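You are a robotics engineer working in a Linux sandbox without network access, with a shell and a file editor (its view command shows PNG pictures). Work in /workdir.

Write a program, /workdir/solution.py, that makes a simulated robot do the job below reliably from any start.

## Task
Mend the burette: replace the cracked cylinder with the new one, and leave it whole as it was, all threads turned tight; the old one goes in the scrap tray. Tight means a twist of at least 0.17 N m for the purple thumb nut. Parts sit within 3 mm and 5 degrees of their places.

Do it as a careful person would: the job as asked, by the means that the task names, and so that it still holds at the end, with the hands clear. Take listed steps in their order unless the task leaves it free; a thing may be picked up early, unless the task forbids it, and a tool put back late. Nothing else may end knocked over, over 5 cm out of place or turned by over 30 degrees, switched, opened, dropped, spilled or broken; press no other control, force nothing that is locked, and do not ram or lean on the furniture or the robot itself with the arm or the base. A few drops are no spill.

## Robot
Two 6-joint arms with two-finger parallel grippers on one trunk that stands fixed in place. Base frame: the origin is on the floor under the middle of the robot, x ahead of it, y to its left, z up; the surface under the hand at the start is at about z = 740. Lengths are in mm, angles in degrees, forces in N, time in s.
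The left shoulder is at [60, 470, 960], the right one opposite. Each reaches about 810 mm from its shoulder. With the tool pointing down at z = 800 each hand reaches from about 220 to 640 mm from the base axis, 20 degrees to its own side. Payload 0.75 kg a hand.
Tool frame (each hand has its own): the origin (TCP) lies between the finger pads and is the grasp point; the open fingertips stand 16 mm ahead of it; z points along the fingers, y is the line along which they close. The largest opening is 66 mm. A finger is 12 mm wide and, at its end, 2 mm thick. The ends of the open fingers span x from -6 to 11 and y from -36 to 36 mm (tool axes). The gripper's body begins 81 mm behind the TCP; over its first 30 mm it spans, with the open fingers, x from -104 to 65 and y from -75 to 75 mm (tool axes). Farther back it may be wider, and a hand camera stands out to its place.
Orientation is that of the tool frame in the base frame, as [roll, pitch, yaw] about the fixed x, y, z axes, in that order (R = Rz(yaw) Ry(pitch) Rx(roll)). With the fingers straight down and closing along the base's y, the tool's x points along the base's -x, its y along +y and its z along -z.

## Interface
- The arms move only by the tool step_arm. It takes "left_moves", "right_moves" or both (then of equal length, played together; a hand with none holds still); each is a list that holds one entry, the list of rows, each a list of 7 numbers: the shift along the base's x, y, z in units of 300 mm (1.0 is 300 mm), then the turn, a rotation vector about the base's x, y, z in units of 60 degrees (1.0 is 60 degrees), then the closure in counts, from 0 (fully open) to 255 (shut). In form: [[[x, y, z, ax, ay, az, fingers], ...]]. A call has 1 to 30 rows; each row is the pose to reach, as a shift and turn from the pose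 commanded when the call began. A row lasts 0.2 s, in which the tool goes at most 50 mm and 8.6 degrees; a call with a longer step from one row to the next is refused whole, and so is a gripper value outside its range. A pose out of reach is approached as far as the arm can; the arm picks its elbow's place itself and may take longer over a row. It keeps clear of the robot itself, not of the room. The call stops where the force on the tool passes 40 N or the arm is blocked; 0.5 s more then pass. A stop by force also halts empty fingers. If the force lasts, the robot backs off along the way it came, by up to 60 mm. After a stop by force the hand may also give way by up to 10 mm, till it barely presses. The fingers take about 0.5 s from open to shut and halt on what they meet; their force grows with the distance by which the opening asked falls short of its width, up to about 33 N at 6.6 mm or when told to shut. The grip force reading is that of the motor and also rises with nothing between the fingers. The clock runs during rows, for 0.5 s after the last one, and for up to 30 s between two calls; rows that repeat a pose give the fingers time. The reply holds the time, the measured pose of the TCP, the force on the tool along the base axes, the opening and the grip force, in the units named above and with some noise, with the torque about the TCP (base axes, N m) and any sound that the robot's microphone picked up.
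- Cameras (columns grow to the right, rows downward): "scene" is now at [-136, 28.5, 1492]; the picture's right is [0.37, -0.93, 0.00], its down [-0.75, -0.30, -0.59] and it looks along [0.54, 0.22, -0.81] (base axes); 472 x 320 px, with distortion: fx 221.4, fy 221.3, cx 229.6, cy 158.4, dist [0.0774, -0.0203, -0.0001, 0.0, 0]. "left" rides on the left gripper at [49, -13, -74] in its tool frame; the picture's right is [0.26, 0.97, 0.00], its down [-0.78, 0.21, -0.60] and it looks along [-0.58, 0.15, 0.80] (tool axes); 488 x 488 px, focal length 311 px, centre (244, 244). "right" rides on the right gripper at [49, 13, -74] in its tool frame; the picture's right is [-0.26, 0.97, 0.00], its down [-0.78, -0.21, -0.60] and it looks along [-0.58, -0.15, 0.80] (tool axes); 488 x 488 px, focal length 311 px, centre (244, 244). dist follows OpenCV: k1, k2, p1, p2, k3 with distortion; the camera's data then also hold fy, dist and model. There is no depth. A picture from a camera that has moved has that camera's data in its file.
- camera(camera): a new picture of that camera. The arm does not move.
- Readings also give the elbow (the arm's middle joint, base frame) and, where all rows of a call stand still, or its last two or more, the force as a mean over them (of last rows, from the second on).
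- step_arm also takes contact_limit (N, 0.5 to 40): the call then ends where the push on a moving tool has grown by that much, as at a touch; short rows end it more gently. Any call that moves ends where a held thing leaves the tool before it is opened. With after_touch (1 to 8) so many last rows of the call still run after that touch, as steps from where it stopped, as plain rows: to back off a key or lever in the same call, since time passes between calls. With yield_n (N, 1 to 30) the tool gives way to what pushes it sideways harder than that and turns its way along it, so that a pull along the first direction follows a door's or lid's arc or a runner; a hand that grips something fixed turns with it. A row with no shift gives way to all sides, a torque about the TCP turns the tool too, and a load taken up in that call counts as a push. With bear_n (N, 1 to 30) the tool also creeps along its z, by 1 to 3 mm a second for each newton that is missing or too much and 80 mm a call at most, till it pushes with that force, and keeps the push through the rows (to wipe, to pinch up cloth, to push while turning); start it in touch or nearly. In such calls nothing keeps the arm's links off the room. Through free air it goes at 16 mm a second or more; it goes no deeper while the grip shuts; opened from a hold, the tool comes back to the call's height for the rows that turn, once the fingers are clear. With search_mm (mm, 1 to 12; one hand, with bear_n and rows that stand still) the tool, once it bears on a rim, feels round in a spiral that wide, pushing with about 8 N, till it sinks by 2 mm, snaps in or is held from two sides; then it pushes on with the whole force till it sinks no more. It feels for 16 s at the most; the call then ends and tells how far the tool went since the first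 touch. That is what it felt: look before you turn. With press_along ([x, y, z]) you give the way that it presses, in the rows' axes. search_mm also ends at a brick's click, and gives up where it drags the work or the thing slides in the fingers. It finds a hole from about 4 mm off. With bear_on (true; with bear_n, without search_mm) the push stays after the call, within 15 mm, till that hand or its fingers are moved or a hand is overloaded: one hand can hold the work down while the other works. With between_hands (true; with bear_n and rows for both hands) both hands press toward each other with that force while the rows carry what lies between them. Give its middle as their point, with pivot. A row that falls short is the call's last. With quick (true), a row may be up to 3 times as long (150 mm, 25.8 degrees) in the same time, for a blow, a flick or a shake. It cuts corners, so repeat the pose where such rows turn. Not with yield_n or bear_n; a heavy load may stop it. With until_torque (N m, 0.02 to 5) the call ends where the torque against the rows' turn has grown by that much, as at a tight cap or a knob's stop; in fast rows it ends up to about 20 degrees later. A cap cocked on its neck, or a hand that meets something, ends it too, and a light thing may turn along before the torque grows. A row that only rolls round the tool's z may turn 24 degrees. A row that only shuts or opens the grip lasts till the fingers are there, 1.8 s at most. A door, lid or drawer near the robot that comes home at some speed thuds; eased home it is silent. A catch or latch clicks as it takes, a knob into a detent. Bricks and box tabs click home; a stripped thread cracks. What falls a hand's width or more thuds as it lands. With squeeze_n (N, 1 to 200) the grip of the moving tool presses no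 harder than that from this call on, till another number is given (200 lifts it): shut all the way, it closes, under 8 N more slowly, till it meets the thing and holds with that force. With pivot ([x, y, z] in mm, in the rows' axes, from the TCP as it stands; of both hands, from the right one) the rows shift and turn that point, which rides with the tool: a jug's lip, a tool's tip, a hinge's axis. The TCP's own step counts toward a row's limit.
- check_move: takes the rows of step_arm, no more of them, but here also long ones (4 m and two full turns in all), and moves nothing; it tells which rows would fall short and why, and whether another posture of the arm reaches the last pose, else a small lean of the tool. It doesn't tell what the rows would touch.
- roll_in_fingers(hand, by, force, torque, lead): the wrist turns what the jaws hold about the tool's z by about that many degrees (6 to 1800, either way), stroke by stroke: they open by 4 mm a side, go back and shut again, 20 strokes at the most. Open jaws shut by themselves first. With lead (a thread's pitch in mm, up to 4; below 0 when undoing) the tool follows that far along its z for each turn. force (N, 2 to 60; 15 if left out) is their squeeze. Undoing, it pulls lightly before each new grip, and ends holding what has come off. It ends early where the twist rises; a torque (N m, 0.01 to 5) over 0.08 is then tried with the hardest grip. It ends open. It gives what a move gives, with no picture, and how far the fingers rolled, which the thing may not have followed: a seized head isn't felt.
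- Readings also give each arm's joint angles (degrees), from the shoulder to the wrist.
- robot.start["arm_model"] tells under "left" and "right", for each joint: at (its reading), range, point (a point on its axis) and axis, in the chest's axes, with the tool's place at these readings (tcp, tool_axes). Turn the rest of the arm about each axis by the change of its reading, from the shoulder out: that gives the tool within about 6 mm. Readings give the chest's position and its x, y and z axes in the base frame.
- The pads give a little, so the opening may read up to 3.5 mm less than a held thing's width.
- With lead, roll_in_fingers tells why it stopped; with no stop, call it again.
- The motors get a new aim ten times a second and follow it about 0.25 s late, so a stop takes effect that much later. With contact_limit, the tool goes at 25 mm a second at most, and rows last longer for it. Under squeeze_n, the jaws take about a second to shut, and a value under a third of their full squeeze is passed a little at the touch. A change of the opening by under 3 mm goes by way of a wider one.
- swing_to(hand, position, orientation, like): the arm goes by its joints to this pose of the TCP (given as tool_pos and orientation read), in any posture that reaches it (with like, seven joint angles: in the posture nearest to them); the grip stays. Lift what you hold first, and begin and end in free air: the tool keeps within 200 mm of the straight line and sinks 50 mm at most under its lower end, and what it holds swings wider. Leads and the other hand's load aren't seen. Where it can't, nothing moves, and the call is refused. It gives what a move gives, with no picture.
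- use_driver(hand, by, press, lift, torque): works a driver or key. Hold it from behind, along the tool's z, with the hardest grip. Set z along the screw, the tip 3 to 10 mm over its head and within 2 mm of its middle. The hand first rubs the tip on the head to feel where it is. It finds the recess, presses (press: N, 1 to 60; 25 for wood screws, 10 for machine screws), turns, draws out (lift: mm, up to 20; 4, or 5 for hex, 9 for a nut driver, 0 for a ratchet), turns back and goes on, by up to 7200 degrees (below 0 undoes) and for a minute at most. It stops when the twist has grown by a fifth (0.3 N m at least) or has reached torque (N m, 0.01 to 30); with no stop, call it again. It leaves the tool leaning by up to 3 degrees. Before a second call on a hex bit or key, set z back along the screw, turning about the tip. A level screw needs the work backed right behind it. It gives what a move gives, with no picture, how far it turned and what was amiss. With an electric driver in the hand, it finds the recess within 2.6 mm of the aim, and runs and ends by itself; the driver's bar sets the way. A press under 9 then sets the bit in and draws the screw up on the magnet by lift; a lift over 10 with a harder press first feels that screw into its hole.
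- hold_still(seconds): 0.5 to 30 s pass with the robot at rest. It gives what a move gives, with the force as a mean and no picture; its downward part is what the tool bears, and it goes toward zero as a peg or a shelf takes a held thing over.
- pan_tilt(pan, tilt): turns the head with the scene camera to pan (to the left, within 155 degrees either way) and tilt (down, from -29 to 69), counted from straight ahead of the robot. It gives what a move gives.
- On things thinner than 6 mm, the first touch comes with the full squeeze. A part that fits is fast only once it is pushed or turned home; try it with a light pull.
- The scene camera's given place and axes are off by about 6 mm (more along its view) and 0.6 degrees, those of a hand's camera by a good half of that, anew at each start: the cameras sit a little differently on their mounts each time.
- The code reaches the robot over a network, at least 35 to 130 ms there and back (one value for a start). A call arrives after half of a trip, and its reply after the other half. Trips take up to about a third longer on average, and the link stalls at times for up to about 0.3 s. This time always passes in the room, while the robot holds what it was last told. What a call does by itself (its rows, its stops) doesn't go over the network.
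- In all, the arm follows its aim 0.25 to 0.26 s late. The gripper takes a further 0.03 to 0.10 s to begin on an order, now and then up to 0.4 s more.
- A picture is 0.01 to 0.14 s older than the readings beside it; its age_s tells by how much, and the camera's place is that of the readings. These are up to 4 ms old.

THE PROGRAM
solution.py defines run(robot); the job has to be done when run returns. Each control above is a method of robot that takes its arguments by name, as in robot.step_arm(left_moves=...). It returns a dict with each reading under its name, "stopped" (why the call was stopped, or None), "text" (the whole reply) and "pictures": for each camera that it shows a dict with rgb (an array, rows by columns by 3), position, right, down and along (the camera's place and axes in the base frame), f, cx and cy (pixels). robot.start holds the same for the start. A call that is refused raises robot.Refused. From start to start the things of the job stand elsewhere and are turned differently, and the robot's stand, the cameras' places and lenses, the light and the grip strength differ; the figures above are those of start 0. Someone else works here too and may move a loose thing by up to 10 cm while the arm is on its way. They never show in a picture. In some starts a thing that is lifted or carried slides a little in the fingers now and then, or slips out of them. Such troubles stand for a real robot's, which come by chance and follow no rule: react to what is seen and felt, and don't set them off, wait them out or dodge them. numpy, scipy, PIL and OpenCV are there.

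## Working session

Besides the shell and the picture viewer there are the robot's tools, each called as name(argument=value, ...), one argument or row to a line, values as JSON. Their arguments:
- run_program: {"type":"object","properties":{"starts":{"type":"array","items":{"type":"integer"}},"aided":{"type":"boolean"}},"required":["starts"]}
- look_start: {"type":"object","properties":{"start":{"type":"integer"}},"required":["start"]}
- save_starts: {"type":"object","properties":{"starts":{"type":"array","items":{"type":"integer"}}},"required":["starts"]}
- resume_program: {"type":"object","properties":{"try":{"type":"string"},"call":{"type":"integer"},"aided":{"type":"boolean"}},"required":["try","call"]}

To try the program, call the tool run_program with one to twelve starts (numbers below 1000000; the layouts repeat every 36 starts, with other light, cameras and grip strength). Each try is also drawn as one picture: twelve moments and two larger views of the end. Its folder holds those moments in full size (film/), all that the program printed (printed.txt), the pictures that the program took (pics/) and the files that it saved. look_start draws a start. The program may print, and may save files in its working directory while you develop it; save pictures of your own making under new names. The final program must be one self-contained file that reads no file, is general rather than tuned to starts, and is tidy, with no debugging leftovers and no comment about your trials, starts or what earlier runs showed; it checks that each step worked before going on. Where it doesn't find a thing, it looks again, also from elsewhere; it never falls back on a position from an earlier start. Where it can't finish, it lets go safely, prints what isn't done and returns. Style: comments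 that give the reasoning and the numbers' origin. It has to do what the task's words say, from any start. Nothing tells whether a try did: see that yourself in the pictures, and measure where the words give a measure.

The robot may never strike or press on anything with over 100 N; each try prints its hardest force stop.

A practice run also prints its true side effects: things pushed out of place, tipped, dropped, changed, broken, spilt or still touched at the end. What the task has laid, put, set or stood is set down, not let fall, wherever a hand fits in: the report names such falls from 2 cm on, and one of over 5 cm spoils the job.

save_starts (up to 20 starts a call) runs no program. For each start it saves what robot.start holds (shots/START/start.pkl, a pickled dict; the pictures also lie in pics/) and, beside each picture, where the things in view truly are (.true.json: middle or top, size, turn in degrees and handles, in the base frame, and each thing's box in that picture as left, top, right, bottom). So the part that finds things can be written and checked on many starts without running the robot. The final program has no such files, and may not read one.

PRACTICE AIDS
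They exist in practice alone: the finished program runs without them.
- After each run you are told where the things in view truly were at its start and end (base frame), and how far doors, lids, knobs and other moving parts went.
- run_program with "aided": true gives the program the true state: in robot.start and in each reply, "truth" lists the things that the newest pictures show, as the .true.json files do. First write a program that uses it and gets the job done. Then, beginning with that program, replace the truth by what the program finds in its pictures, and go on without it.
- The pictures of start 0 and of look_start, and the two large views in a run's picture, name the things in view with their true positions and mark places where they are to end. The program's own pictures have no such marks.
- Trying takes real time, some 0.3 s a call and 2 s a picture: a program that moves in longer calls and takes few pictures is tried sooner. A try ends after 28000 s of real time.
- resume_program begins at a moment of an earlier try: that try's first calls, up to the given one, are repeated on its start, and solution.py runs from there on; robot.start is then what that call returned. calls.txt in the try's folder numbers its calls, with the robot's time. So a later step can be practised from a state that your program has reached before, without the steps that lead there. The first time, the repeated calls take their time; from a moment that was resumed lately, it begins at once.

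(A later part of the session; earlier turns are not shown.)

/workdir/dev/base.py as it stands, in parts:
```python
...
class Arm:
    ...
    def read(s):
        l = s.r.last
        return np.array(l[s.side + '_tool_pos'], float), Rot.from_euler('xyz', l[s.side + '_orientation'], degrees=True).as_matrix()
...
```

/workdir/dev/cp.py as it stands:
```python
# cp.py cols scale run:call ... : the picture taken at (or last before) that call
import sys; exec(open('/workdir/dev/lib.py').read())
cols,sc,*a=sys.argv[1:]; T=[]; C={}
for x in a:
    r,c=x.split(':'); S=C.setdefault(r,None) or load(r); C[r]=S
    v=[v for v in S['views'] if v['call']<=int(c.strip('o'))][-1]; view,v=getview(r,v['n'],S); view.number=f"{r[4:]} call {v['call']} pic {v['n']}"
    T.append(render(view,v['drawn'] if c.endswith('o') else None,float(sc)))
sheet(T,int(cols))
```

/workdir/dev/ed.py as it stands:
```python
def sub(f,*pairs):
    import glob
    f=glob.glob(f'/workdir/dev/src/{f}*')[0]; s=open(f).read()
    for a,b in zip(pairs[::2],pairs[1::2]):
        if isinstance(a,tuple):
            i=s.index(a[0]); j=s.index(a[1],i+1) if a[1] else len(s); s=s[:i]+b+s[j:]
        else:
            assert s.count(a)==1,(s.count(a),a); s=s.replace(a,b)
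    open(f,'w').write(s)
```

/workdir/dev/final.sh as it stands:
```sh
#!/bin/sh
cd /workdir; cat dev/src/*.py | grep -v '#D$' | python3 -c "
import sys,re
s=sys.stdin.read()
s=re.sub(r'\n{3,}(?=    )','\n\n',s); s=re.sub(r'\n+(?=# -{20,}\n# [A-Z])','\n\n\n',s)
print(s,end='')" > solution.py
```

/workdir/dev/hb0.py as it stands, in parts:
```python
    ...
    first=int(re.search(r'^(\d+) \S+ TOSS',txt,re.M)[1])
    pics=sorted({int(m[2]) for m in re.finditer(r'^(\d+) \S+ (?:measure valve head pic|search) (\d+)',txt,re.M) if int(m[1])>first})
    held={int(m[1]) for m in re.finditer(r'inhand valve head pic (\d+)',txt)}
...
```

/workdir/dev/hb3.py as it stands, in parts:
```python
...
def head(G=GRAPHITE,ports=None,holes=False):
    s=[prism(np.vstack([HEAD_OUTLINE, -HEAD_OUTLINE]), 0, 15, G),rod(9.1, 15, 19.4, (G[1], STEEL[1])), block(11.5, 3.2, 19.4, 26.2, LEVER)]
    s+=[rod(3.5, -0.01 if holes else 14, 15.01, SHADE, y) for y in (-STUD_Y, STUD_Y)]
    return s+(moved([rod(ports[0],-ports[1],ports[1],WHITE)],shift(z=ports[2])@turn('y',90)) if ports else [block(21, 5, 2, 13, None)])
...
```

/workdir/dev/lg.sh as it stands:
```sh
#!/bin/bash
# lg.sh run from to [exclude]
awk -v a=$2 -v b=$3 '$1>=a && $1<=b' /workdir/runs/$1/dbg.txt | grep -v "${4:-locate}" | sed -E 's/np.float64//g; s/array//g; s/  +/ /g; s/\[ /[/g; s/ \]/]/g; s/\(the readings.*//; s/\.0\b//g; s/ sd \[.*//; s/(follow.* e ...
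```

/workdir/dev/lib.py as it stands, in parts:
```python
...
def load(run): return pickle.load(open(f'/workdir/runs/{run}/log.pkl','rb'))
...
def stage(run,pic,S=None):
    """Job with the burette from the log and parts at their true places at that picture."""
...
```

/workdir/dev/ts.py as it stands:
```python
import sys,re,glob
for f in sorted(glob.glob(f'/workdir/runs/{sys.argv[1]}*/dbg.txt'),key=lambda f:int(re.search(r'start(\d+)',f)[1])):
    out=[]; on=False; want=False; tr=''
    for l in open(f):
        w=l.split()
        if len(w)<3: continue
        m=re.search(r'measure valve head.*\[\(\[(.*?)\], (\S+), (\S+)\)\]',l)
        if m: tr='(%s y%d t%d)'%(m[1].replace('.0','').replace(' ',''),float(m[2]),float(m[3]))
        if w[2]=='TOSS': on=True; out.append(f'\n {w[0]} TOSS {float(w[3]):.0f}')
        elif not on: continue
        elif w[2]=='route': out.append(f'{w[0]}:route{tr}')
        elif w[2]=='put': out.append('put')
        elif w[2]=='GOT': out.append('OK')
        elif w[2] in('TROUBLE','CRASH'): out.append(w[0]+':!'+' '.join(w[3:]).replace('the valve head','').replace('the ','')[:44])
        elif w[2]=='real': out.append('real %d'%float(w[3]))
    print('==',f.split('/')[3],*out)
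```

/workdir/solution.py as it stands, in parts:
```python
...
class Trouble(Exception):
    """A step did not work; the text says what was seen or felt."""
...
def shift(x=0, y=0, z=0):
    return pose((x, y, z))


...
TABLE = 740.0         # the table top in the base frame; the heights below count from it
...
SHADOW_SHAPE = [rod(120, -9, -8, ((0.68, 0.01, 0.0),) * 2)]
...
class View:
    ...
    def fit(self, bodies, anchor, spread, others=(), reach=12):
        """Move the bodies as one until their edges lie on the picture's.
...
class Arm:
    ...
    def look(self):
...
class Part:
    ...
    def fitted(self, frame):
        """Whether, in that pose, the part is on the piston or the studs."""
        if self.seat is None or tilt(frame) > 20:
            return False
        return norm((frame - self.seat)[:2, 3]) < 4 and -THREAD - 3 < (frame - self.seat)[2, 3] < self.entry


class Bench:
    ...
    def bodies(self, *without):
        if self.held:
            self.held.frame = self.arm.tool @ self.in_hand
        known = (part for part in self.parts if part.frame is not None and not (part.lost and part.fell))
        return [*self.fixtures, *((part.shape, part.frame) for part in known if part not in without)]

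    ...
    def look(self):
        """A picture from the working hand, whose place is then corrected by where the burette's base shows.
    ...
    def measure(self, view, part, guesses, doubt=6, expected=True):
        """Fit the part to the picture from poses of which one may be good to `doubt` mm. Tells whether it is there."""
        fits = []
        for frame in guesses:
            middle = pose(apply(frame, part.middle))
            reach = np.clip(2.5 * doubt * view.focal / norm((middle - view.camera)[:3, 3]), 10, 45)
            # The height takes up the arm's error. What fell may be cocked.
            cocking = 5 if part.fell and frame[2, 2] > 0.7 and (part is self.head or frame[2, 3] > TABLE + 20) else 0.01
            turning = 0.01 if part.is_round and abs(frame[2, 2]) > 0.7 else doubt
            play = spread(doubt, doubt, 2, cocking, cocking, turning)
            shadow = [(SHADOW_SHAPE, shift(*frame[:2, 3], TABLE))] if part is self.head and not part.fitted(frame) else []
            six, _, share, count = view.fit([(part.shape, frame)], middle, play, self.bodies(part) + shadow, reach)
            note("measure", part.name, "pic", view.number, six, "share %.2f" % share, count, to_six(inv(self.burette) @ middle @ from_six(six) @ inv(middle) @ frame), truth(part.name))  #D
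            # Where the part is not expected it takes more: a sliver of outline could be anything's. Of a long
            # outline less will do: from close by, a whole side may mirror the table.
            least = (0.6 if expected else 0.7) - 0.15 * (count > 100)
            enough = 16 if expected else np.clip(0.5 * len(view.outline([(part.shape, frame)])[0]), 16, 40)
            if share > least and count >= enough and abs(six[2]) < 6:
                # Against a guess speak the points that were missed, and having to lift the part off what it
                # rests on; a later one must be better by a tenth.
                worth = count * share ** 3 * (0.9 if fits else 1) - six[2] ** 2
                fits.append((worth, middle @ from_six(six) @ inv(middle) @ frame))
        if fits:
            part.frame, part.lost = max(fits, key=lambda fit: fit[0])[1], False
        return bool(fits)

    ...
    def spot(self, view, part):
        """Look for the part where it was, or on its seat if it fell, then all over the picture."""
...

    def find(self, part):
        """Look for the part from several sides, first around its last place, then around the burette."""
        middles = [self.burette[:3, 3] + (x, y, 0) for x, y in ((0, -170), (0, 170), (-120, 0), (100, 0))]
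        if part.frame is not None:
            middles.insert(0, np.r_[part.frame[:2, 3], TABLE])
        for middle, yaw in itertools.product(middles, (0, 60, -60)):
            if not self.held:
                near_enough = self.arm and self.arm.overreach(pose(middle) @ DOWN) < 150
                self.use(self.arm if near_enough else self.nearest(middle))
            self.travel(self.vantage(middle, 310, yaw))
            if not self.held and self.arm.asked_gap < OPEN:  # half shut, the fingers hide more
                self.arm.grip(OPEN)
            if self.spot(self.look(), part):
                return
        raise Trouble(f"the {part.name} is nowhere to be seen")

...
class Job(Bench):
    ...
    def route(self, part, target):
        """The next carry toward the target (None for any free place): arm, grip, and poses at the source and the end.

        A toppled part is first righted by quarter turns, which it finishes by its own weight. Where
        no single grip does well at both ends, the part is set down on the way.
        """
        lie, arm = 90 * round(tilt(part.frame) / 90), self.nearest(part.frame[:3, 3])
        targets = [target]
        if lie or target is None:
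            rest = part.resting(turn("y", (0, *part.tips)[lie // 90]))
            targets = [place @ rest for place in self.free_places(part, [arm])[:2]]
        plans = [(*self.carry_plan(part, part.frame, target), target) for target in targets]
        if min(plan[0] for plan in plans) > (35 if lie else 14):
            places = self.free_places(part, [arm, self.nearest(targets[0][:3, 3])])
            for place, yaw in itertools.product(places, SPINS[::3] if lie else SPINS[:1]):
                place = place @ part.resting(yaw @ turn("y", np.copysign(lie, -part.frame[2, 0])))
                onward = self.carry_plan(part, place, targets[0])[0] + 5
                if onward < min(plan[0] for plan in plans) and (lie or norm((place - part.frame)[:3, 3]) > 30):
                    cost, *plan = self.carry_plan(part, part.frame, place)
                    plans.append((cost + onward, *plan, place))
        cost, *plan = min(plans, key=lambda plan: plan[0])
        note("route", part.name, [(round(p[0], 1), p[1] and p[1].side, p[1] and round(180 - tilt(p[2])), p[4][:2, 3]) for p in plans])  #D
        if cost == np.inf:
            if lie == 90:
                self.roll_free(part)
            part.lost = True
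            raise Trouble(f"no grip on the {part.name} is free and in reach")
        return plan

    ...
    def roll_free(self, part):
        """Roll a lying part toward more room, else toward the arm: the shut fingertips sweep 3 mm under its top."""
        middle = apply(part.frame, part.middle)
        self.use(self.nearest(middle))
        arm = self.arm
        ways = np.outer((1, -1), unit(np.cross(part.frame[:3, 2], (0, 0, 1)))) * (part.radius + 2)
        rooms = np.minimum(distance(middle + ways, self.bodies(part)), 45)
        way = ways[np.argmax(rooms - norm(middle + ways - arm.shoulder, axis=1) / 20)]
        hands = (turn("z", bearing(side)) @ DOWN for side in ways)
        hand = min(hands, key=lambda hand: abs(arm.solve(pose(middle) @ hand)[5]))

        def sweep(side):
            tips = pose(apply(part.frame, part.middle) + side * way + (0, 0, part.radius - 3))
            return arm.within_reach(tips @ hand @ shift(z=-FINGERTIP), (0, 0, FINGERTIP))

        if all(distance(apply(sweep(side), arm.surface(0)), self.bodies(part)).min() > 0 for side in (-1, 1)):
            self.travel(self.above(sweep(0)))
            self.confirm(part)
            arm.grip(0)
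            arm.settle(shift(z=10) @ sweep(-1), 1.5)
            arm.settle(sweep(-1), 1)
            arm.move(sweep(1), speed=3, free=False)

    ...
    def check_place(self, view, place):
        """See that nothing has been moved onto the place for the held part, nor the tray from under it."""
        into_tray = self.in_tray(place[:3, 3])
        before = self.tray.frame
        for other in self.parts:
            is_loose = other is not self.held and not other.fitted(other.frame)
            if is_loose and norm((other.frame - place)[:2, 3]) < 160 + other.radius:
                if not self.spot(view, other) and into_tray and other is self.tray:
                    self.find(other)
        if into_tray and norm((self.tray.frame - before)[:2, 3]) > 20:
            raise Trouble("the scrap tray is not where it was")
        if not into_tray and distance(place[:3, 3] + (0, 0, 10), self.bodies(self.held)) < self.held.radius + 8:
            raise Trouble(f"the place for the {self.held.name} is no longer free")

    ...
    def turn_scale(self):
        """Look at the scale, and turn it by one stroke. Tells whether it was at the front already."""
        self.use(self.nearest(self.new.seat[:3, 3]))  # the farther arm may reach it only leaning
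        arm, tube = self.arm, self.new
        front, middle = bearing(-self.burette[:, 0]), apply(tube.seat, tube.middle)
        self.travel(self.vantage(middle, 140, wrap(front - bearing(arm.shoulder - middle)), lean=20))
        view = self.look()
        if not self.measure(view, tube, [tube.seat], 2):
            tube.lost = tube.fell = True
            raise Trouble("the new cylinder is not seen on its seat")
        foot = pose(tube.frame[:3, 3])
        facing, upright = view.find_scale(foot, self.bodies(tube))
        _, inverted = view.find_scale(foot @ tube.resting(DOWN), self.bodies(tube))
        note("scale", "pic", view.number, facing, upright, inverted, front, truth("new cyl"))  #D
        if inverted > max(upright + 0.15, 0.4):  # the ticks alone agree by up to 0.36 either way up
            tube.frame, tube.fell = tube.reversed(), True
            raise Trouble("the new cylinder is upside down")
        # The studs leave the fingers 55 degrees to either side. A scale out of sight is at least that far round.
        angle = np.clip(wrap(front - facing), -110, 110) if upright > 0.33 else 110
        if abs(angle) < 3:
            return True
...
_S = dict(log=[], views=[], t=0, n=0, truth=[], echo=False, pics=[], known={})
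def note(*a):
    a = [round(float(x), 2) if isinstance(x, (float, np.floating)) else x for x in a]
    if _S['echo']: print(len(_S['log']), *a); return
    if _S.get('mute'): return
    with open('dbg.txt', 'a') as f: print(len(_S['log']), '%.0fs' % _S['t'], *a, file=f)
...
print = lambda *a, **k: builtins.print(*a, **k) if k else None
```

run_program(
  starts=[1,2,6,8,11,13,15,19,23,26,29,34],
  aided=true,
)

```text
start 1: the program ran to its end; ended at 882 s after 383 calls; force stops 0; side effects: none; picture: runs/057_start1/film.png
truly, at the start (base frame, mm): new cylinder middle [362.0, -96.0, 770.0], turned -20.0 degrees; valve head middle [450.0, 20.0, 841.0], turned -90.0 degrees; purple thumb nut middle [450.0, 64.0, 850.0], turned -90.0 degrees; purple thumb nut middle [450.0, -24.0, 850.0], turned -90.0 degrees; cracked cylinder middle [450.0, 20.0, 798.0], turned -90.0 degrees; scrap top [530.0, -177.0, 744.0], turned 166.0 degrees; scrap tray middle [530.0, -177.0, 754.0], turned 166.0 degrees
truly, at the end (base frame, mm): new cylinder middle [362.0, -96.0, 770.0], turned -20.0 degrees; valve head middle [494.0, 180.0, 753.0], turned -147.0 degrees; purple thumb nut middle [310.0, 64.0, 747.0], turned 142.0 degrees; purple thumb nut middle [311.0, -23.0, 747.0], turned -116.0 degrees; cracked cylinder middle [450.0, 20.0, 798.0], turned -90.0 degrees; scrap top [530.0, -177.0, 744.0], turned 166.0 degrees; folded purple works t-shirt middle [457.0, 505.0, 769.0], turned -89.0 degrees; folded purple works t-shirt middle [452.0, 507.0, 749.0], turned -91.0 degrees; scrap tray middle [530.0, -177.0, 754.0], turned 166.0 degrees

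start 2: the program ran to its end; ended at 870 s after 356 calls; force stops 0; side effects: none; picture: runs/057_start2/film.png
truly, at the start (base frame, mm): new cylinder middle [469.0, -81.0, 770.0], turned -156.0 degrees; valve head middle [500.0, 170.0, 841.0], turned -90.0 degrees; purple thumb nut middle [500.0, 214.0, 850.0], turned -90.0 degrees; purple thumb nut middle [500.0, 126.0, 850.0], turned -90.0 degrees; cracked cylinder middle [500.0, 170.0, 798.0], turned -90.0 degrees; scrap top [434.0, 20.0, 744.0], turned 158.0 degrees; scrap tray middle [434.0, 20.0, 754.0], turned 158.0 degrees
truly, at the end (base frame, mm): new cylinder middle [469.0, -81.0, 770.0], turned -156.0 degrees; valve head middle [439.0, 276.0, 758.0], turned -154.0 degrees; purple thumb nut middle [507.0, 332.0, 747.0], turned 143.0 degrees; purple thumb nut middle [357.0, 203.0, 747.0], turned 133.0 degrees; cracked cylinder middle [500.0, 170.0, 798.0], turned -90.0 degrees; scrap top [434.0, 20.0, 744.0], turned 158.0 degrees; folded purple works t-shirt middle [507.0, 655.0, 769.0], turned -89.0 degrees; folded purple works t-shirt middle [502.0, 657.0, 749.0], turned -91.0 degrees

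start 6: the program ran to its end; ended at 855 s after 374 calls; force stops 0; side effects: pb head is still touched; picture: runs/057_start6/film.png
truly, at the start (base frame, mm): new cylinder middle [580.0, 91.0, 770.0], turned -65.0 degrees; valve head middle [450.0, 170.0, 841.0], turned -90.0 degrees; purple thumb nut middle [450.0, 214.0, 850.0], turned -90.0 degrees; purple thumb nut middle [450.0, 126.0, 850.0], turned -90.0 degrees; cracked cylinder middle [450.0, 170.0, 798.0], turned -90.0 degrees; scrap top [392.0, 25.0, 744.0], turned 60.0 degrees; scrap tray middle [392.0, 25.0, 754.0], turned 60.0 degrees
truly, at the end (base frame, mm): new cylinder middle [580.0, 91.0, 770.0], turned -65.0 degrees; valve head middle [300.0, 401.0, 1027.0], turned 0.0 degrees; purple thumb nut middle [313.0, 222.0, 747.0], turned 129.0 degrees; purple thumb nut middle [311.0, 120.0, 747.0], turned 135.0 degrees; cracked cylinder middle [450.0, 170.0, 798.0], turned -90.0 degrees; scrap top [392.0, 25.0, 744.0], turned 60.0 degrees; folded purple works t-shirt middle [457.0, 655.0, 769.0], turned -89.0 degrees; folded purple works t-shirt middle [452.0, 657.0, 749.0], turned -91.0 degrees

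start 8: the program ran to its end; ended at 746 s after 342 calls; force stops 0; side effects: none; picture: runs/057_start8/film.png
truly, at the start (base frame, mm): new cylinder middle [487.0, 274.0, 770.0], turned 83.0 degrees; valve head middle [450.0, 170.0, 841.0], turned -90.0 degrees; purple thumb nut middle [450.0, 214.0, 850.0], turned -90.0 degrees; purple thumb nut middle [450.0, 126.0, 850.0], turned -90.0 degrees; cracked cylinder middle [450.0, 170.0, 798.0], turned -90.0 degrees; scrap top [425.0, -13.0, 744.0], turned 12.0 degrees; scrap tray middle [425.0, -13.0, 754.0], turned 12.0 degrees
truly, at the end (base frame, mm): new cylinder middle [539.0, 231.0, 770.0], turned 94.0 degrees; valve head middle [493.0, 437.0, 753.0], turned -67.0 degrees; purple thumb nut middle [319.0, 89.0, 747.0], turned 143.0 degrees; purple thumb nut middle [302.0, 179.0, 747.0], turned 138.0 degrees; cracked cylinder middle [450.0, 170.0, 798.0], turned -90.0 degrees; scrap top [425.0, -13.0, 744.0], turned 12.0 degrees; folded purple works t-shirt middle [457.0, 655.0, 769.0], turned -89.0 degrees; folded purple works t-shirt middle [452.0, 657.0, 749.0], turned -91.0 degrees

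start 11: the program ran to its end; ended at 762 s after 323 calls; force stops 0; side effects: none; picture: runs/057_start11/film.png
truly, at the start (base frame, mm): new cylinder middle [597.0, 154.0, 770.0], turned 170.0 degrees; valve head middle [500.0, 120.0, 841.0], turned -90.0 degrees; purple thumb nut middle [500.0, 164.0, 850.0], turned -90.0 degrees; purple thumb nut middle [500.0, 76.0, 850.0], turned -90.0 degrees; cracked cylinder middle [500.0, 120.0, 798.0], turned -90.0 degrees; scrap top [596.0, -113.0, 744.0], turned 84.0 degrees; scrap tray middle [596.0, -113.0, 754.0], turned 84.0 degrees
truly, at the end (base frame, mm): new cylinder middle [597.0, 154.0, 770.0], turned 170.0 degrees; valve head middle [531.0, 250.0, 753.0], turned -17.0 degrees; purple thumb nut middle [356.0, 98.0, 747.0], turned 143.0 degrees; purple thumb nut middle [370.0, 145.0, 747.0], turned 170.0 degrees; cracked cylinder middle [500.0, 120.0, 798.0], turned -90.0 degrees; scrap top [596.0, -113.0, 744.0], turned 84.0 degrees; folded purple works t-shirt middle [507.0, 605.0, 769.0], turned -89.0 degrees; folded purple works t-shirt middle [502.0, 607.0, 749.0], turned -91.0 degrees

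start 13: the program ran to its end; ended at 930 s after 309 calls; force stops 1, the hardest at 46 N; side effects: none; picture: runs/057_start13/film.png
truly, at the start (base frame, mm): new cylinder middle [435.0, 292.0, 770.0], turned 89.0 degrees; valve head middle [450.0, 170.0, 841.0], turned -90.0 degrees; purple thumb nut middle [450.0, 214.0, 850.0], turned -90.0 degrees; purple thumb nut middle [450.0, 126.0, 850.0], turned -90.0 degrees; cracked cylinder middle [450.0, 170.0, 798.0], turned -90.0 degrees; scrap top [350.0, -10.0, 744.0], turned -90.0 degrees; scrap tray middle [350.0, -10.0, 754.0], turned -90.0 degrees; folded purple works t-shirt middle [457.0, 655.0, 769.0], turned -89.0 degrees
truly, at the end (base frame, mm): new cylinder middle [493.0, 282.0, 770.0], turned 99.0 degrees; valve head middle [439.0, 341.0, 753.0], turned 154.0 degrees; purple thumb nut middle [305.0, 145.0, 747.0], turned 123.0 degrees; purple thumb nut middle [319.0, 236.0, 747.0], turned 132.0 degrees; cracked cylinder middle [450.0, 170.0, 798.0], turned -90.0 degrees; scrap top [350.0, -10.0, 744.0], turned -90.0 degrees; folded purple works t-shirt middle [457.0, 655.0, 769.0], turned -89.0 degrees; folded purple works t-shirt middle [452.0, 657.0, 749.0], turned -91.0 degrees

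start 15: the program ran to its end; ended at 759 s after 343 calls; force stops 0; side effects: none; picture: runs/057_start15/film.png
truly, at the start (base frame, mm): new cylinder middle [536.0, -98.0, 770.0], turned -139.0 degrees; valve head middle [450.0, 70.0, 841.0], turned -90.0 degrees; purple thumb nut middle [450.0, 114.0, 850.0], turned -90.0 degrees; purple thumb nut middle [450.0, 26.0, 850.0], turned -90.0 degrees; cracked cylinder middle [450.0, 70.0, 798.0], turned -90.0 degrees; scrap top [377.0, -55.0, 744.0], turned -43.0 degrees; scrap tray middle [377.0, -55.0, 754.0], turned -43.0 degrees
truly, at the end (base frame, mm): new cylinder middle [536.0, -98.0, 770.0], turned -139.0 degrees; valve head middle [397.0, 289.0, 753.0], turned 168.0 degrees; purple thumb nut middle [305.0, 84.0, 747.0], turned 168.0 degrees; cracked cylinder middle [450.0, 70.0, 798.0], turned -90.0 degrees; scrap top [377.0, -55.0, 744.0], turned -43.0 degrees; folded purple works t-shirt middle [457.0, 555.0, 769.0], turned -89.0 degrees; folded purple works t-shirt middle [452.0, 557.0, 749.0], turned -91.0 degrees

start 19: the program ran to its end; ended at 749 s after 310 calls; force stops 0; side effects: none; picture: runs/057_start19/film.png
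truly, at the start (base frame, mm): new cylinder middle [478.0, -234.0, 770.0], turned 153.0 degrees; valve head middle [450.0, 20.0, 841.0], turned -90.0 degrees; purple thumb nut middle [450.0, 64.0, 850.0], turned -90.0 degrees; purple thumb nut middle [450.0, -24.0, 850.0], turned -90.0 degrees; cracked cylinder middle [450.0, 20.0, 798.0], turned -90.0 degrees; scrap top [480.0, -134.0, 744.0], turned 71.0 degrees; scrap tray middle [480.0, -134.0, 754.0], turned 71.0 degrees
truly, at the end (base frame, mm): new cylinder middle [478.0, -234.0, 770.0], turned 153.0 degrees; valve head middle [530.0, 297.0, 753.0], turned -89.0 degrees; purple thumb nut middle [320.0, 93.0, 747.0], turned 136.0 degrees; purple thumb nut middle [322.0, -54.0, 747.0], turned -114.0 degrees; cracked cylinder middle [450.0, 20.0, 798.0], turned -90.0 degrees; scrap top [480.0, -134.0, 744.0], turned 71.0 degrees; folded purple works t-shirt middle [457.0, 505.0, 769.0], turned -89.0 degrees; folded purple works t-shirt middle [452.0, 507.0, 749.0], turned -91.0 degrees; scrap tray middle [480.0, -134.0, 754.0], turned 71.0 degrees

start 23: the program ran to its end; ended at 817 s after 355 calls; force stops 0; side effects: none; picture: runs/057_start23/film.png
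truly, at the start (base frame, mm): new cylinder middle [571.0, -27.0, 770.0], turned 114.0 degrees; valve head middle [450.0, 170.0, 841.0], turned -90.0 degrees; purple thumb nut middle [450.0, 214.0, 850.0], turned -90.0 degrees; purple thumb nut middle [450.0, 126.0, 850.0], turned -90.0 degrees; cracked cylinder middle [450.0, 170.0, 798.0], turned -90.0 degrees; scrap top [461.0, -20.0, 744.0], turned -116.0 degrees; scrap tray middle [461.0, -20.0, 754.0], turned -116.0 degrees
truly, at the end (base frame, mm): new cylinder middle [571.0, -27.0, 770.0], turned 114.0 degrees; valve head middle [576.0, 428.0, 753.0], turned 110.0 degrees; purple thumb nut middle [314.0, 109.0, 747.0], turned 129.0 degrees; purple thumb nut middle [311.0, 213.0, 747.0], turned 135.0 degrees; cracked cylinder middle [450.0, 170.0, 798.0], turned -90.0 degrees; scrap top [461.0, -20.0, 744.0], turned -116.0 degrees; folded purple works t-shirt middle [457.0, 655.0, 769.0], turned -89.0 degrees; folded purple works t-shirt middle [452.0, 657.0, 749.0], turned -91.0 degrees

start 26: the program ran to its end; ended at 892 s after 380 calls; force stops 0; side effects: none; picture: runs/057_start26/film.png
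truly, at the start (base frame, mm): new cylinder middle [400.0, 142.0, 770.0], turned 99.0 degrees; valve head middle [450.0, 20.0, 841.0], turned -90.0 degrees; purple thumb nut middle [450.0, 64.0, 850.0], turned -90.0 degrees; purple thumb nut middle [450.0, -24.0, 850.0], turned -90.0 degrees; cracked cylinder middle [450.0, 20.0, 798.0], turned -90.0 degrees; scrap top [392.0, -113.0, 744.0], turned 160.0 degrees; scrap tray middle [392.0, -113.0, 754.0], turned 160.0 degrees; folded purple works t-shirt middle [457.0, 505.0, 769.0], turned -89.0 degrees; folded purple works t-shirt middle [452.0, 507.0, 749.0], turned -91.0 degrees
truly, at the end (base frame, mm): new cylinder middle [400.0, 142.0, 770.0], turned 99.0 degrees; valve head middle [487.0, 210.0, 753.0], turned -123.0 degrees; purple thumb nut middle [317.0, 99.0, 747.0], turned 135.0 degrees; purple thumb nut middle [302.0, 13.0, 747.0], turned -110.0 degrees; cracked cylinder middle [450.0, 20.0, 798.0], turned -90.0 degrees; scrap top [392.0, -113.0, 744.0], turned 160.0 degrees; folded purple works t-shirt middle [457.0, 505.0, 769.0], turned -89.0 degrees; folded purple works t-shirt middle [452.0, 507.0, 749.0], turned -91.0 degrees; scrap tray middle [392.0, -113.0, 754.0], turned 160.0 degrees

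start 29: the program ran to its end; ended at 2278 s after 510 calls; force stops 0; side effects: none; picture: runs/057_start29/film.png
truly, at the start (base frame, mm): new cylinder middle [515.0, 98.0, 770.0], turned -30.0 degrees; valve head middle [450.0, 220.0, 841.0], turned -90.0 degrees; purple thumb nut middle [450.0, 264.0, 850.0], turned -90.0 degrees; purple thumb nut middle [450.0, 176.0, 850.0], turned -90.0 degrees; cracked cylinder middle [450.0, 220.0, 798.0], turned -90.0 degrees; scrap top [417.0, 34.0, 744.0], turned -2.0 degrees; scrap tray middle [417.0, 34.0, 754.0], turned -2.0 degrees
truly, at the end (base frame, mm): new cylinder middle [515.0, 98.0, 770.0], turned -30.0 degrees; valve head middle [440.0, 542.0, 762.0], turned -179.0 degrees; purple thumb nut middle [284.0, 247.0, 747.0], turned 111.0 degrees; purple thumb nut middle [309.0, 176.0, 747.0], turned 131.0 degrees; cracked cylinder middle [450.0, 220.0, 798.0], turned -90.0 degrees; scrap top [417.0, 34.0, 744.0], turned -2.0 degrees; folded purple works t-shirt middle [457.0, 706.0, 769.0], turned -89.0 degrees; folded purple works t-shirt middle [452.0, 707.0, 749.0], turned -91.0 degrees

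start 34: the program ran to its end; ended at 590 s after 258 calls; force stops 0; side effects: none; picture: runs/057_start34/film.png
truly, at the start (base frame, mm): new cylinder middle [521.0, -101.0, 770.0], turned -19.0 degrees; valve head middle [450.0, 120.0, 841.0], turned -90.0 degrees; purple thumb nut middle [450.0, 164.0, 850.0], turned -90.0 degrees; purple thumb nut middle [450.0, 76.0, 850.0], turned -90.0 degrees; cracked cylinder middle [450.0, 120.0, 798.0], turned -90.0 degrees; scrap top [404.0, -43.0, 744.0], turned 32.0 degrees; scrap tray middle [404.0, -43.0, 754.0], turned 32.0 degrees; burette leaflet middle [703.0, 57.0, 873.0], turned -84.0 degrees
truly, at the end (base frame, mm): new cylinder middle [521.0, -101.0, 770.0], turned -19.0 degrees; valve head middle [553.0, 249.0, 753.0], turned -123.0 degrees; purple thumb nut middle [308.0, 170.0, 747.0], turned 131.0 degrees; purple thumb nut middle [309.0, 82.0, 747.0], turned 94.0 degrees; cracked cylinder middle [450.0, 120.0, 798.0], turned -90.0 degrees; scrap top [404.0, -43.0, 744.0], turned 32.0 degrees; folded purple works t-shirt middle [457.0, 605.0, 769.0], turned -89.0 degrees; folded purple works t-shirt middle [452.0, 607.0, 749.0], turned -91.0 degrees
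```

```bash
cd /workdir; python3 dev/ts.py 057 > /tmp/t.txt; grep -c TOSS /tmp/t.txt; grep -c "TOSS.*OK" /tmp/t.txt; grep "==\|!" /tmp/t.txt | cut -c1-520; grep -o "real [0-9]*" /tmp/t.txt | tr '\n' ' '; grep -A12 start6 /tmp/t.txt | head -12 | cut -c1-200; grep -h "TROUBLE" runs/057*/dbg.txt | awk '$1<135' | cut -c1-120
```

```text
85
73
== 057_start1 
 257 TOSS 47 263:route(418,198,753 y-55 t0) 268:! is not where it was 269:route(495,158,753 y-56 t0) OK 
== 057_start2 
 294 TOSS 170 300:route(493,456,758 y120 t90) 303:! is not where it was 319:route(493,456,758 y120 t90) put 343:route(416,413,753 y-153 t0) OK 
== 057_start6 
== 057_start8 
 218 TOSS 155 224:route(291,356,758 y-72 t90) put 245:route(404,374,753 y-75 t0) 248:! is not where it was 249:route(464,365,753 y-70 t0) OK 
 258 TOSS 66 264:route(406,321,753 y-73 t0) OK 274:!left arm was stopped: stopped in row 9 (left 278:route(399,319,753 y-60 t0) OK 
== 057_start11 
 237 TOSS 54 245:route(523,395,758 y14 t90) 248:! is not where it was 266:route(523,395,758 y14 t90) put 288:route(488,345,753 y28 t0) OK 
== 057_start13 
 147 TOSS 48 153:route(379,405,753 y-94 t0) 159:!left arm was stopped: stopped in row 4 (left 160:route(379,405,753 y-94 t0) put 182:route(413,415,758 y122 t90) 185:! is not where it was 186:route(368,370,758 y124 t90) 196:route(368,370,758 y124 t90) OK 
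 207 TOSS 170 225:route(237,393,753 y107 t180) 228:! is not where it was 252:route(237,393,753 y107 t180) put 272:route(370,399,758 y130 t90) put 295:route(419,417,753 y120 t0) OK 
== 057_start15 
 180 TOSS 60 186:route(409,223,753 y-68 t0) put 195:!left arm was stopped: stopped in row 10 (lef 199:route(341,338,753 y-96 t0) OK 
== 057_start19 
== 057_start23 
== 057_start26 
 236 TOSS 53 243:route(459,243,753 y-128 t180) 246:! is not where it was 247:route(506,275,754 y-128 t177) 257:route(506,275,754 y-128 t177) put 276:route(446,262,758 y75 t90) OK put 302:route(483,249,753 y-149 t0) OK 
== 057_start29 
 318 TOSS 65 352:! is nowhere to be seen 369:route(440,542,762 y-179 t61) 372:! is not where it was 404:! is nowhere to be seen 421:route(440,542,762 y-179 t61) 424:! is not where it was 442:route(440,542,762 y-179 t61) 445:! is not where it was 477:! is nowhere to be seen 508:! is nowhere to be seen 509:!FAILED  is nowhere to be seen real 3928
== 057_start34 
 212 TOSS 48 218:route(445,319,753 y-109 t0) 223:! is not where it was 224:route(511,252,753 y-120 t0) 227:! is not where it was 228:route(511,252,753 y-120 t0) OK 
 241 TOSS 50 247:route(553,249,753 y-123 t0) 247:!no grip on  is free and in reach 250:route(553,249,753 y-123 t0) 250:!no grip on  is free and in reach 253:route(553,249,753 y-123 t0) 253:!no grip on  is free and in reach 256:route(553,249,753 y-123 t0) 256:!no grip on  is free and in reach 257:!FAILED no grip on  is free and in reach real 1153
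real 1754 real 1793 real 1679 real 1494 real 1521 real 1968 real 1519 real 1587 real 1604 real 1731 real 3928 real 1153 == 057_start6 
 131 TOSS 49 137:route(480,296,754 y-101 t167) put 156:route(411,375,758 y91 t90) OK put 178:route(447,377,753 y-178 t0) OK 
 188 TOSS 74 194:route(417,310,753 y176 t0) OK 
 205 TOSS 60 211:route(407,348,753 y177 t0) OK 
 221 TOSS 77 227:route(377,333,753 y160 t0) OK 
 237 TOSS 68 243:route(384,361,753 y-155 t0) OK 
 254 TOSS 69 260:route(401,273,758 y-159 t90) OK 
 271 TOSS 170 277:route(431,289,758 y-177 t90) put 298:route(451,375,753 y79 t0) OK 
 312 TOSS 50 318:route(501,308,753 y76 t180) put 340:route(410,374,758 y-90 t90) put 361:route(446,377,753 y2 t0) OK 
 370 TOSS 84 real 1679
== 057_start8 
 138 TOSS 48 144:route(533,346,753 y-89 t0) OK 
134 256s TROUBLE the left arm was stopped: stopped in row 10 (left hand): the held thing left the tool; the commanded po
```

```bash
cd /workdir; dev/lg.sh 057_start6 355 375 "locate\|search\|measure" 170
```

```text
355 811s inhand valve head pic 111 [0. -0.0 -0.0 0.1 0.3 -0.2] share 0.6 108 at [-3.4 210.5 16.2 42.5 -42.0 82.8] [([447, 368, 762], 0, 54)]
355 811s inhand valve head pic 111 [-0.8 -2.0 1.3 -0.0 -0.3 2.2] share 0.3 61 at [-1.9 211.7 14.0 40.6 -44.0 82.2] [([447, 368, 762], 0, 54)]
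355 811s inhand valve head pic 111 [-1. -0.0 0.4 0.1 0.6 0.1] share 0.0 21 at [-2.4 218.2 9.9 42.4 -42.1 82.4] [([447, 368, 762], 0, 54)]
355 811s inhand valve head pic 111 [-0.9 -0.0 0.3 0.0 0.7 0.0] share 0.0 6 at [-2.5 222.4 7.0 42.5 -42.0 82.3] [([447, 368, 762], 0, 54)]
358 817s follow left [416.7 410.8 844.0] err [0.4 1.0 0.8] F [-0.8, -0.7, -0.9] gap 52.6 
359 819s follow left [341.6 386.0 947.1] err [2.4 -0.5 -3.8] F [8.5, -1.2, -1.4] gap 52.6 
361 822s route valve head [((1.7), 'left', 0, ([439.31, 169.6]))]
363 834s follow left [434.6 378.9 837.4] err [-1.0 -0.4 5.7] F [-10.3, 2.2, 1.9] gap 52.6 
365 837s follow left [436.6 377.5 796.0] err [0.9 -0.3 -0.0] F [-3.5, 1.2, -1.9] gap 52.6 
367 840s follow left [436.2 378.3 762.8] err [0.2 -0.1 0.6] F [2.7, -0.6, -0.7] gap 52.6 
369 841s GOT IT
370 847s follow left [394.8 353.7 883.2] err [-0.0 -0.7 -2.7] F [4.9, -4.6, -3.1] gap 35.9 
370 847s TOSS 83.5 [393.6 373.9 880.9]
372 850s follow left [395.6 323.8 888.9] err [-0.3 -0.0 2.2] F [1.4, -0.6, -1.8] gap 65.9 
374 855s follow left [290.5 400.8 1037.3] err [0.5 0.8 -2.6] F [8.4, -4.5, 3.6] gap 35.9 
374 855s real 1679.0 cpu 236.1 pics 115
```

```bash
cd /workdir; dev/lg.sh 057_start13 153 182 "locate\|search\|inhand" 190 | grep -v "share 0.[0-7]" | sed -E 's/pic [0-9]+ \[[^]]*\]//; s/measure valve head//' | awk '!/share/ || !s[$1]++' | head -34; grep " leaflet \| burette " runs/057_start34/dbg.txt | head -2; python3 dev/cp.py 4 0.8 057_start13:156 057_start13:158 057_start34:247 057_start29:372
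```

```text
153 296s   share 0.8 71 [-17.2 122.8 27.0 9.2 179.7 0.] []
153 296s route valve head [((17.6), 'left', 180, ([384.98, 405.0])), ((17.2), 'left', 180, ([429.98, 420.0]))]
155 324s follow left [443.4 293.2 832.2] err [-2.0 -1.3 2.1] F [-9.1, 2.4, 0.4] gap 52.8 
156 324s   share 0.9 143 [-17.9 123.5 27.9 9.6 179.7 -0.] []
157 326s follow left [451.9 290.3 815.1] err [7.1 -5. 17.1] F [-7.9, 4.1, 17.4] gap 52.1 
158 326s   share 0.8 177 [-17.1 122.6 27.1 -9.6 -179.7 0.] []
159 329s REPLY step_arm stopped in row 4 (left hand): the force on the tool passed its limit at 46 N 
159 329s follow left [458.9 287.3 813.8] err [13.3 -7.1 41.6] F [-2.5, 0.5, 1.3] gap 51.9 stopped in row 4 (left hand): the force on the tool passed its limit at 46 N 
159 329s TROUBLE the left arm was stopped: stopped in row 4 (left hand): the force on the tool passed its limit at 46 N 
160 330s follow left [457.8 287.6 834.3] err [-1.0 0.3 0.5] F [0.4, 0.4, -0.1] gap 51.9 
160 330s route valve head [((18.9), 'left', 180, ([384.98, 405.0])), ((18.9), 'left', 180, ([429.98, 420.0]))]
162 342s follow left [447.5 311.2 827.8] err [-0.2 -1.0 -2.2] F [6.8, -2.6, -1.8] gap 51.9 
163 342s   share 0.9 153 [-17.4 122.5 27.5 -9.6 -179.7 0.] []
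164 345s follow left [442.9 314.2 794.2] err [-4.5 2.0 -3.2] F [-4.3, 0.2, -3] gap 51.9 
165 345s   share 0.9 159 [-17.2 122.8 27.4 -9.6 -179.7 0.] []
166 348s follow left [448.7 312.4 773.6] err [1.0 -0.1 1.2] F [6.3, -3.3, -1.3] gap 51.9 
167 349s follow left [447.1 313.6 771.2] err [-0.5 1.0 -1.2] F [2.4, -0.4, -0.9] gap 51.9 
168 351s follow left [449.2 312.3 774.8] err [1.5 -0.2 2.4] F [5.2, -2.4, -1] gap 51.9 
169 352s follow left [446.9 312.3 772.6] err [-0.7 -0.2 0.2] F [2.1, -0.6, -2] gap 51.9 
170 352s   share 0.9 170 [-17.5 122.7 27.6 -9.5 -179.7 0.] []
171 355s put valve head 11.9 [430.6 417.5 767.1]
172 361s follow left [436.4 399.2 841.2] err [-0.0 -1.0 -1.6] F [4.7, -3, -2.8] gap 35.4 
174 363s follow left [435.5 398.5 780.2] err [-0.5 -2.0 1.0] F [2.2, -0.3, -1.7] gap 35.4 
176 366s follow left [437.2 402.0 772.2] err [1.4 1.4 4.4] F [-2.4, 0.4, 2.9] gap 35.4 
179 370s follow left [409.1 388.5 850.2] err [-0.0 1.9 2.4] F [-2.2, 1.1, -0.3] gap 52.4 
180 374s follow left [339.2 420.6 937.4] err [-0.4 0.9 -4.2] F [-1.8, -0.4, -6.7] gap 52.4 
182 375s   share 0.9 110 [-47.5 238.2 18.8 -24.8 87.4 24.8] [([413, 415, 758], 122, 90)]
182 375s route valve head [((9.9), 'left', 90, ([383.86, 405.0])), ((9.8), 'left', 90, ([428.86, 420.0]))]
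4 7s burette [457.47 127.94 740.    -0.     0.     0.08] 0.85 55
4 7s leaflet 160.0 -70.0 6.0 0.78
```

View /workdir/dev/m.png

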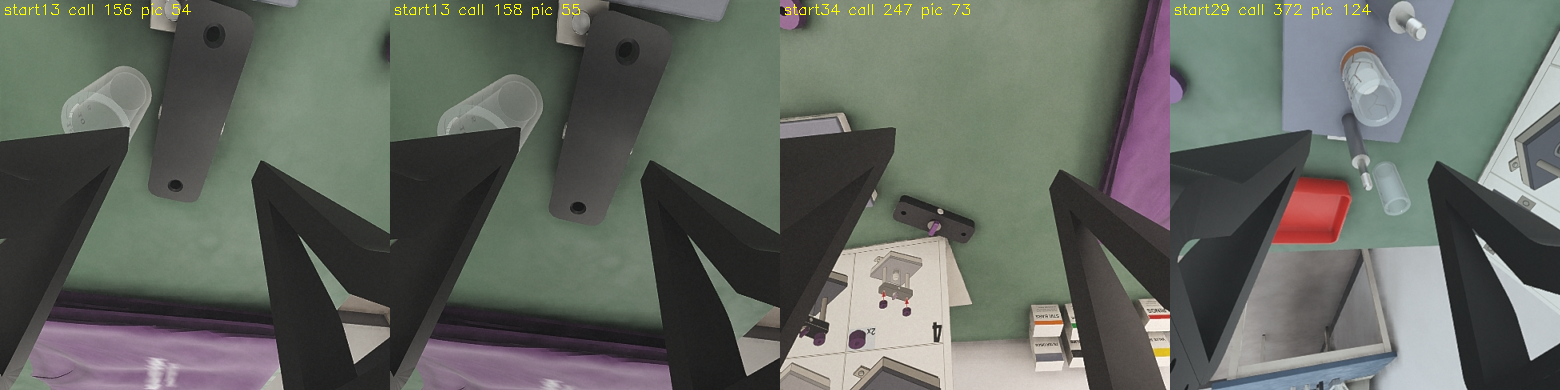

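```bash
cd /workdir; python3 - <<'E'
exec(open('dev/ed.py').read())
sub('50',
'''    def find(self, part):''',
'''    def look_around(self, view, place):
        """Look again for the loose things near a place. Gives those that were not seen."""
        loose = [part for part in self.parts if part is not self.held and not part.fitted(part.frame)]
        return [part for part in loose
                if norm((part.frame - place)[:2, 3]) < 160 + part.radius and not self.spot(view, part)]

    def find(self, part):''',
'''            if self.spot(self.look(), part):
                return
''','''            view = self.look()
            if self.spot(view, part):
                if part.fell:  # it may have pushed its neighbours
                    self.look_around(view, part.frame)
                return
        part.fell = part is not self.tray and part.frame is not None  # perhaps it has been knocked over
''',
'''            shadow = [(SHADOW_SHAPE, shift(*frame[:2, 3], TABLE))] if part is self.head and not part.fitted(frame) else []
            six, _, share, count = view.fit([(part.shape, frame)], middle, play, self.bodies(part) + shadow, reach)
''','''            others = self.bodies(part)
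            if part is self.head and not part.fitted(frame):
                others.append((SHADOW_SHAPE, shift(*frame[:2, 3], TABLE)))
            six, _, share, count = view.fit([(part.shape, frame)], middle, play, others, reach)
''')
sub('60',
('        for other in self.parts:\n            is_loose','        if into_tray and norm('),
'''        if self.tray in self.look_around(view, place) and into_tray:
            self.find(self.tray)
''',
'            if lie == 90:\n','            if lie == 90 and part.is_round:\n',
'"""Roll a lying part toward','"""Roll a lying part toward')
E
dev/final.sh; python3 dev/lint.py; cp solution.py dev/solution_058.py; rm -rf dev/src_058; cp -r dev/src dev/src_058; diff dev/solution_054.py solution.py | grep '^>' | cut -c3- | sed -n 1,200p | grep -n "check_place\|look_around\|knocked" ; grep -n -A12 "def check_place" solution.py
python3 - <<'E'
exec(open('/workdir/dev/lib.py').read())
S=load('057_start13'); n=[v['n'] for v in S['views'] if v['call']==153][0]
job,view=stage('057_start13',n+1,S); _S['echo']=False
print(job.new.frame[:3,3]); job.head.fell=True; print([p.name for p in job.look_around(view,job.head.frame)], job.new.frame[:3,3], job.burette[:3,3])
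E
```

```text
1747 lines; >120: 0 >130: 0
[]
undefined set() unused const set()
attr never read []
defs never used ['__init__']
self attr undefined set()
58:    def look_around(self, view, place):
67:                    self.look_around(view, part.frame)
68:        part.fell = part is not self.tray and part.frame is not None  # perhaps it has been knocked over
107:        if self.tray in self.look_around(view, place) and into_tray:
1439:    def check_place(self, view, place):
1440-        """See that nothing has been moved onto the place for the held part, nor the tray from under it."""
1441-        into_tray = self.in_tray(place[:3, 3])
1442-        before = self.tray.frame
1443-        if self.tray in self.look_around(view, place) and into_tray:
1444-            self.find(self.tray)
1445-        if into_tray and norm((self.tray.frame - before)[:2, 3]) > 20:
1446-            raise Trouble("the scrap tray is not where it was")
1447-        if not into_tray and distance(place[:3, 3] + (0, 0, 10), self.bodies(self.held)) < self.held.radius + 8:
1448-            raise Trouble(f"the place for the {self.held.name} is no longer free")
1449-
1450-    def put(self, place):
1451-        """Set the held part down at the place, let go, and see where it then is."""
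[447.01 294.41 740.25]
['right thumb nut'] [486.6  290.64 741.13] [461.45 171.62 740.  ]
```

```bash
cd /workdir; python3 - <<'E'
exec(open('dev/ed.py').read())
sub('50',
('                if part.fell:  # it may have pushed','        raise Trouble(f"the {part.name} is nowhere'),
'''                if part.fell:  # it may have pushed its neighbours, or knocked them over
                    for unseen in self.look_around(view, part.frame):
                        unseen.fell = unseen is not self.tray
                return
''')
E
dev/final.sh; python3 dev/lint.py; cp solution.py dev/solution_058.py; rm -rf dev/src_058; cp -r dev/src dev/src_058; grep -n -A22 "def find(self" solution.py; grep -c "note(\|#D\|truth\|_S\[" solution.py; python3 -c "print([(s,s%36) for s in (8000,8003,8005,8008,8011,8014,8017,8020,8023,8026,8029,8030)])"
```

```text
1747 lines; >120: 0 >130: 0
[]
undefined set() unused const set()
attr never read []
defs never used ['__init__']
self attr undefined set()
1152:    def find(self, part):
1153-        """Look for the part from several sides, first around its last place, then around the burette."""
1154-        middles = [self.burette[:3, 3] + (x, y, 0) for x, y in ((0, -170), (0, 170), (-120, 0), (100, 0))]
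1155-        if part.frame is not None:
1156-            middles.insert(0, np.r_[part.frame[:2, 3], TABLE])
1157-        for middle, yaw in itertools.product(middles, (0, 60, -60)):
1158-            if not self.held:
1159-                near_enough = self.arm and self.arm.overreach(pose(middle) @ DOWN) < 150
1160-                self.use(self.arm if near_enough else self.nearest(middle))
1161-            self.travel(self.vantage(middle, 310, yaw))
1162-            if not self.held and self.arm.asked_gap < OPEN:  # half shut, the fingers hide more
1163-                self.arm.grip(OPEN)
1164-            view = self.look()
1165-            if self.spot(view, part):
1166-                if part.fell:  # it may have pushed its neighbours, or knocked them over
1167-                    for unseen in self.look_around(view, part.frame):
1168-                        unseen.fell = unseen is not self.tray
1169-                return
1170-        raise Trouble(f"the {part.name} is nowhere to be seen")
1171-
1172-    # -- moving about
1173-
1174-    def clearance(self, tool):
0
[(8000, 8), (8003, 11), (8005, 13), (8008, 16), (8011, 19), (8014, 22), (8017, 25), (8020, 28), (8023, 31), (8026, 34), (8029, 1), (8030, 2)]
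```

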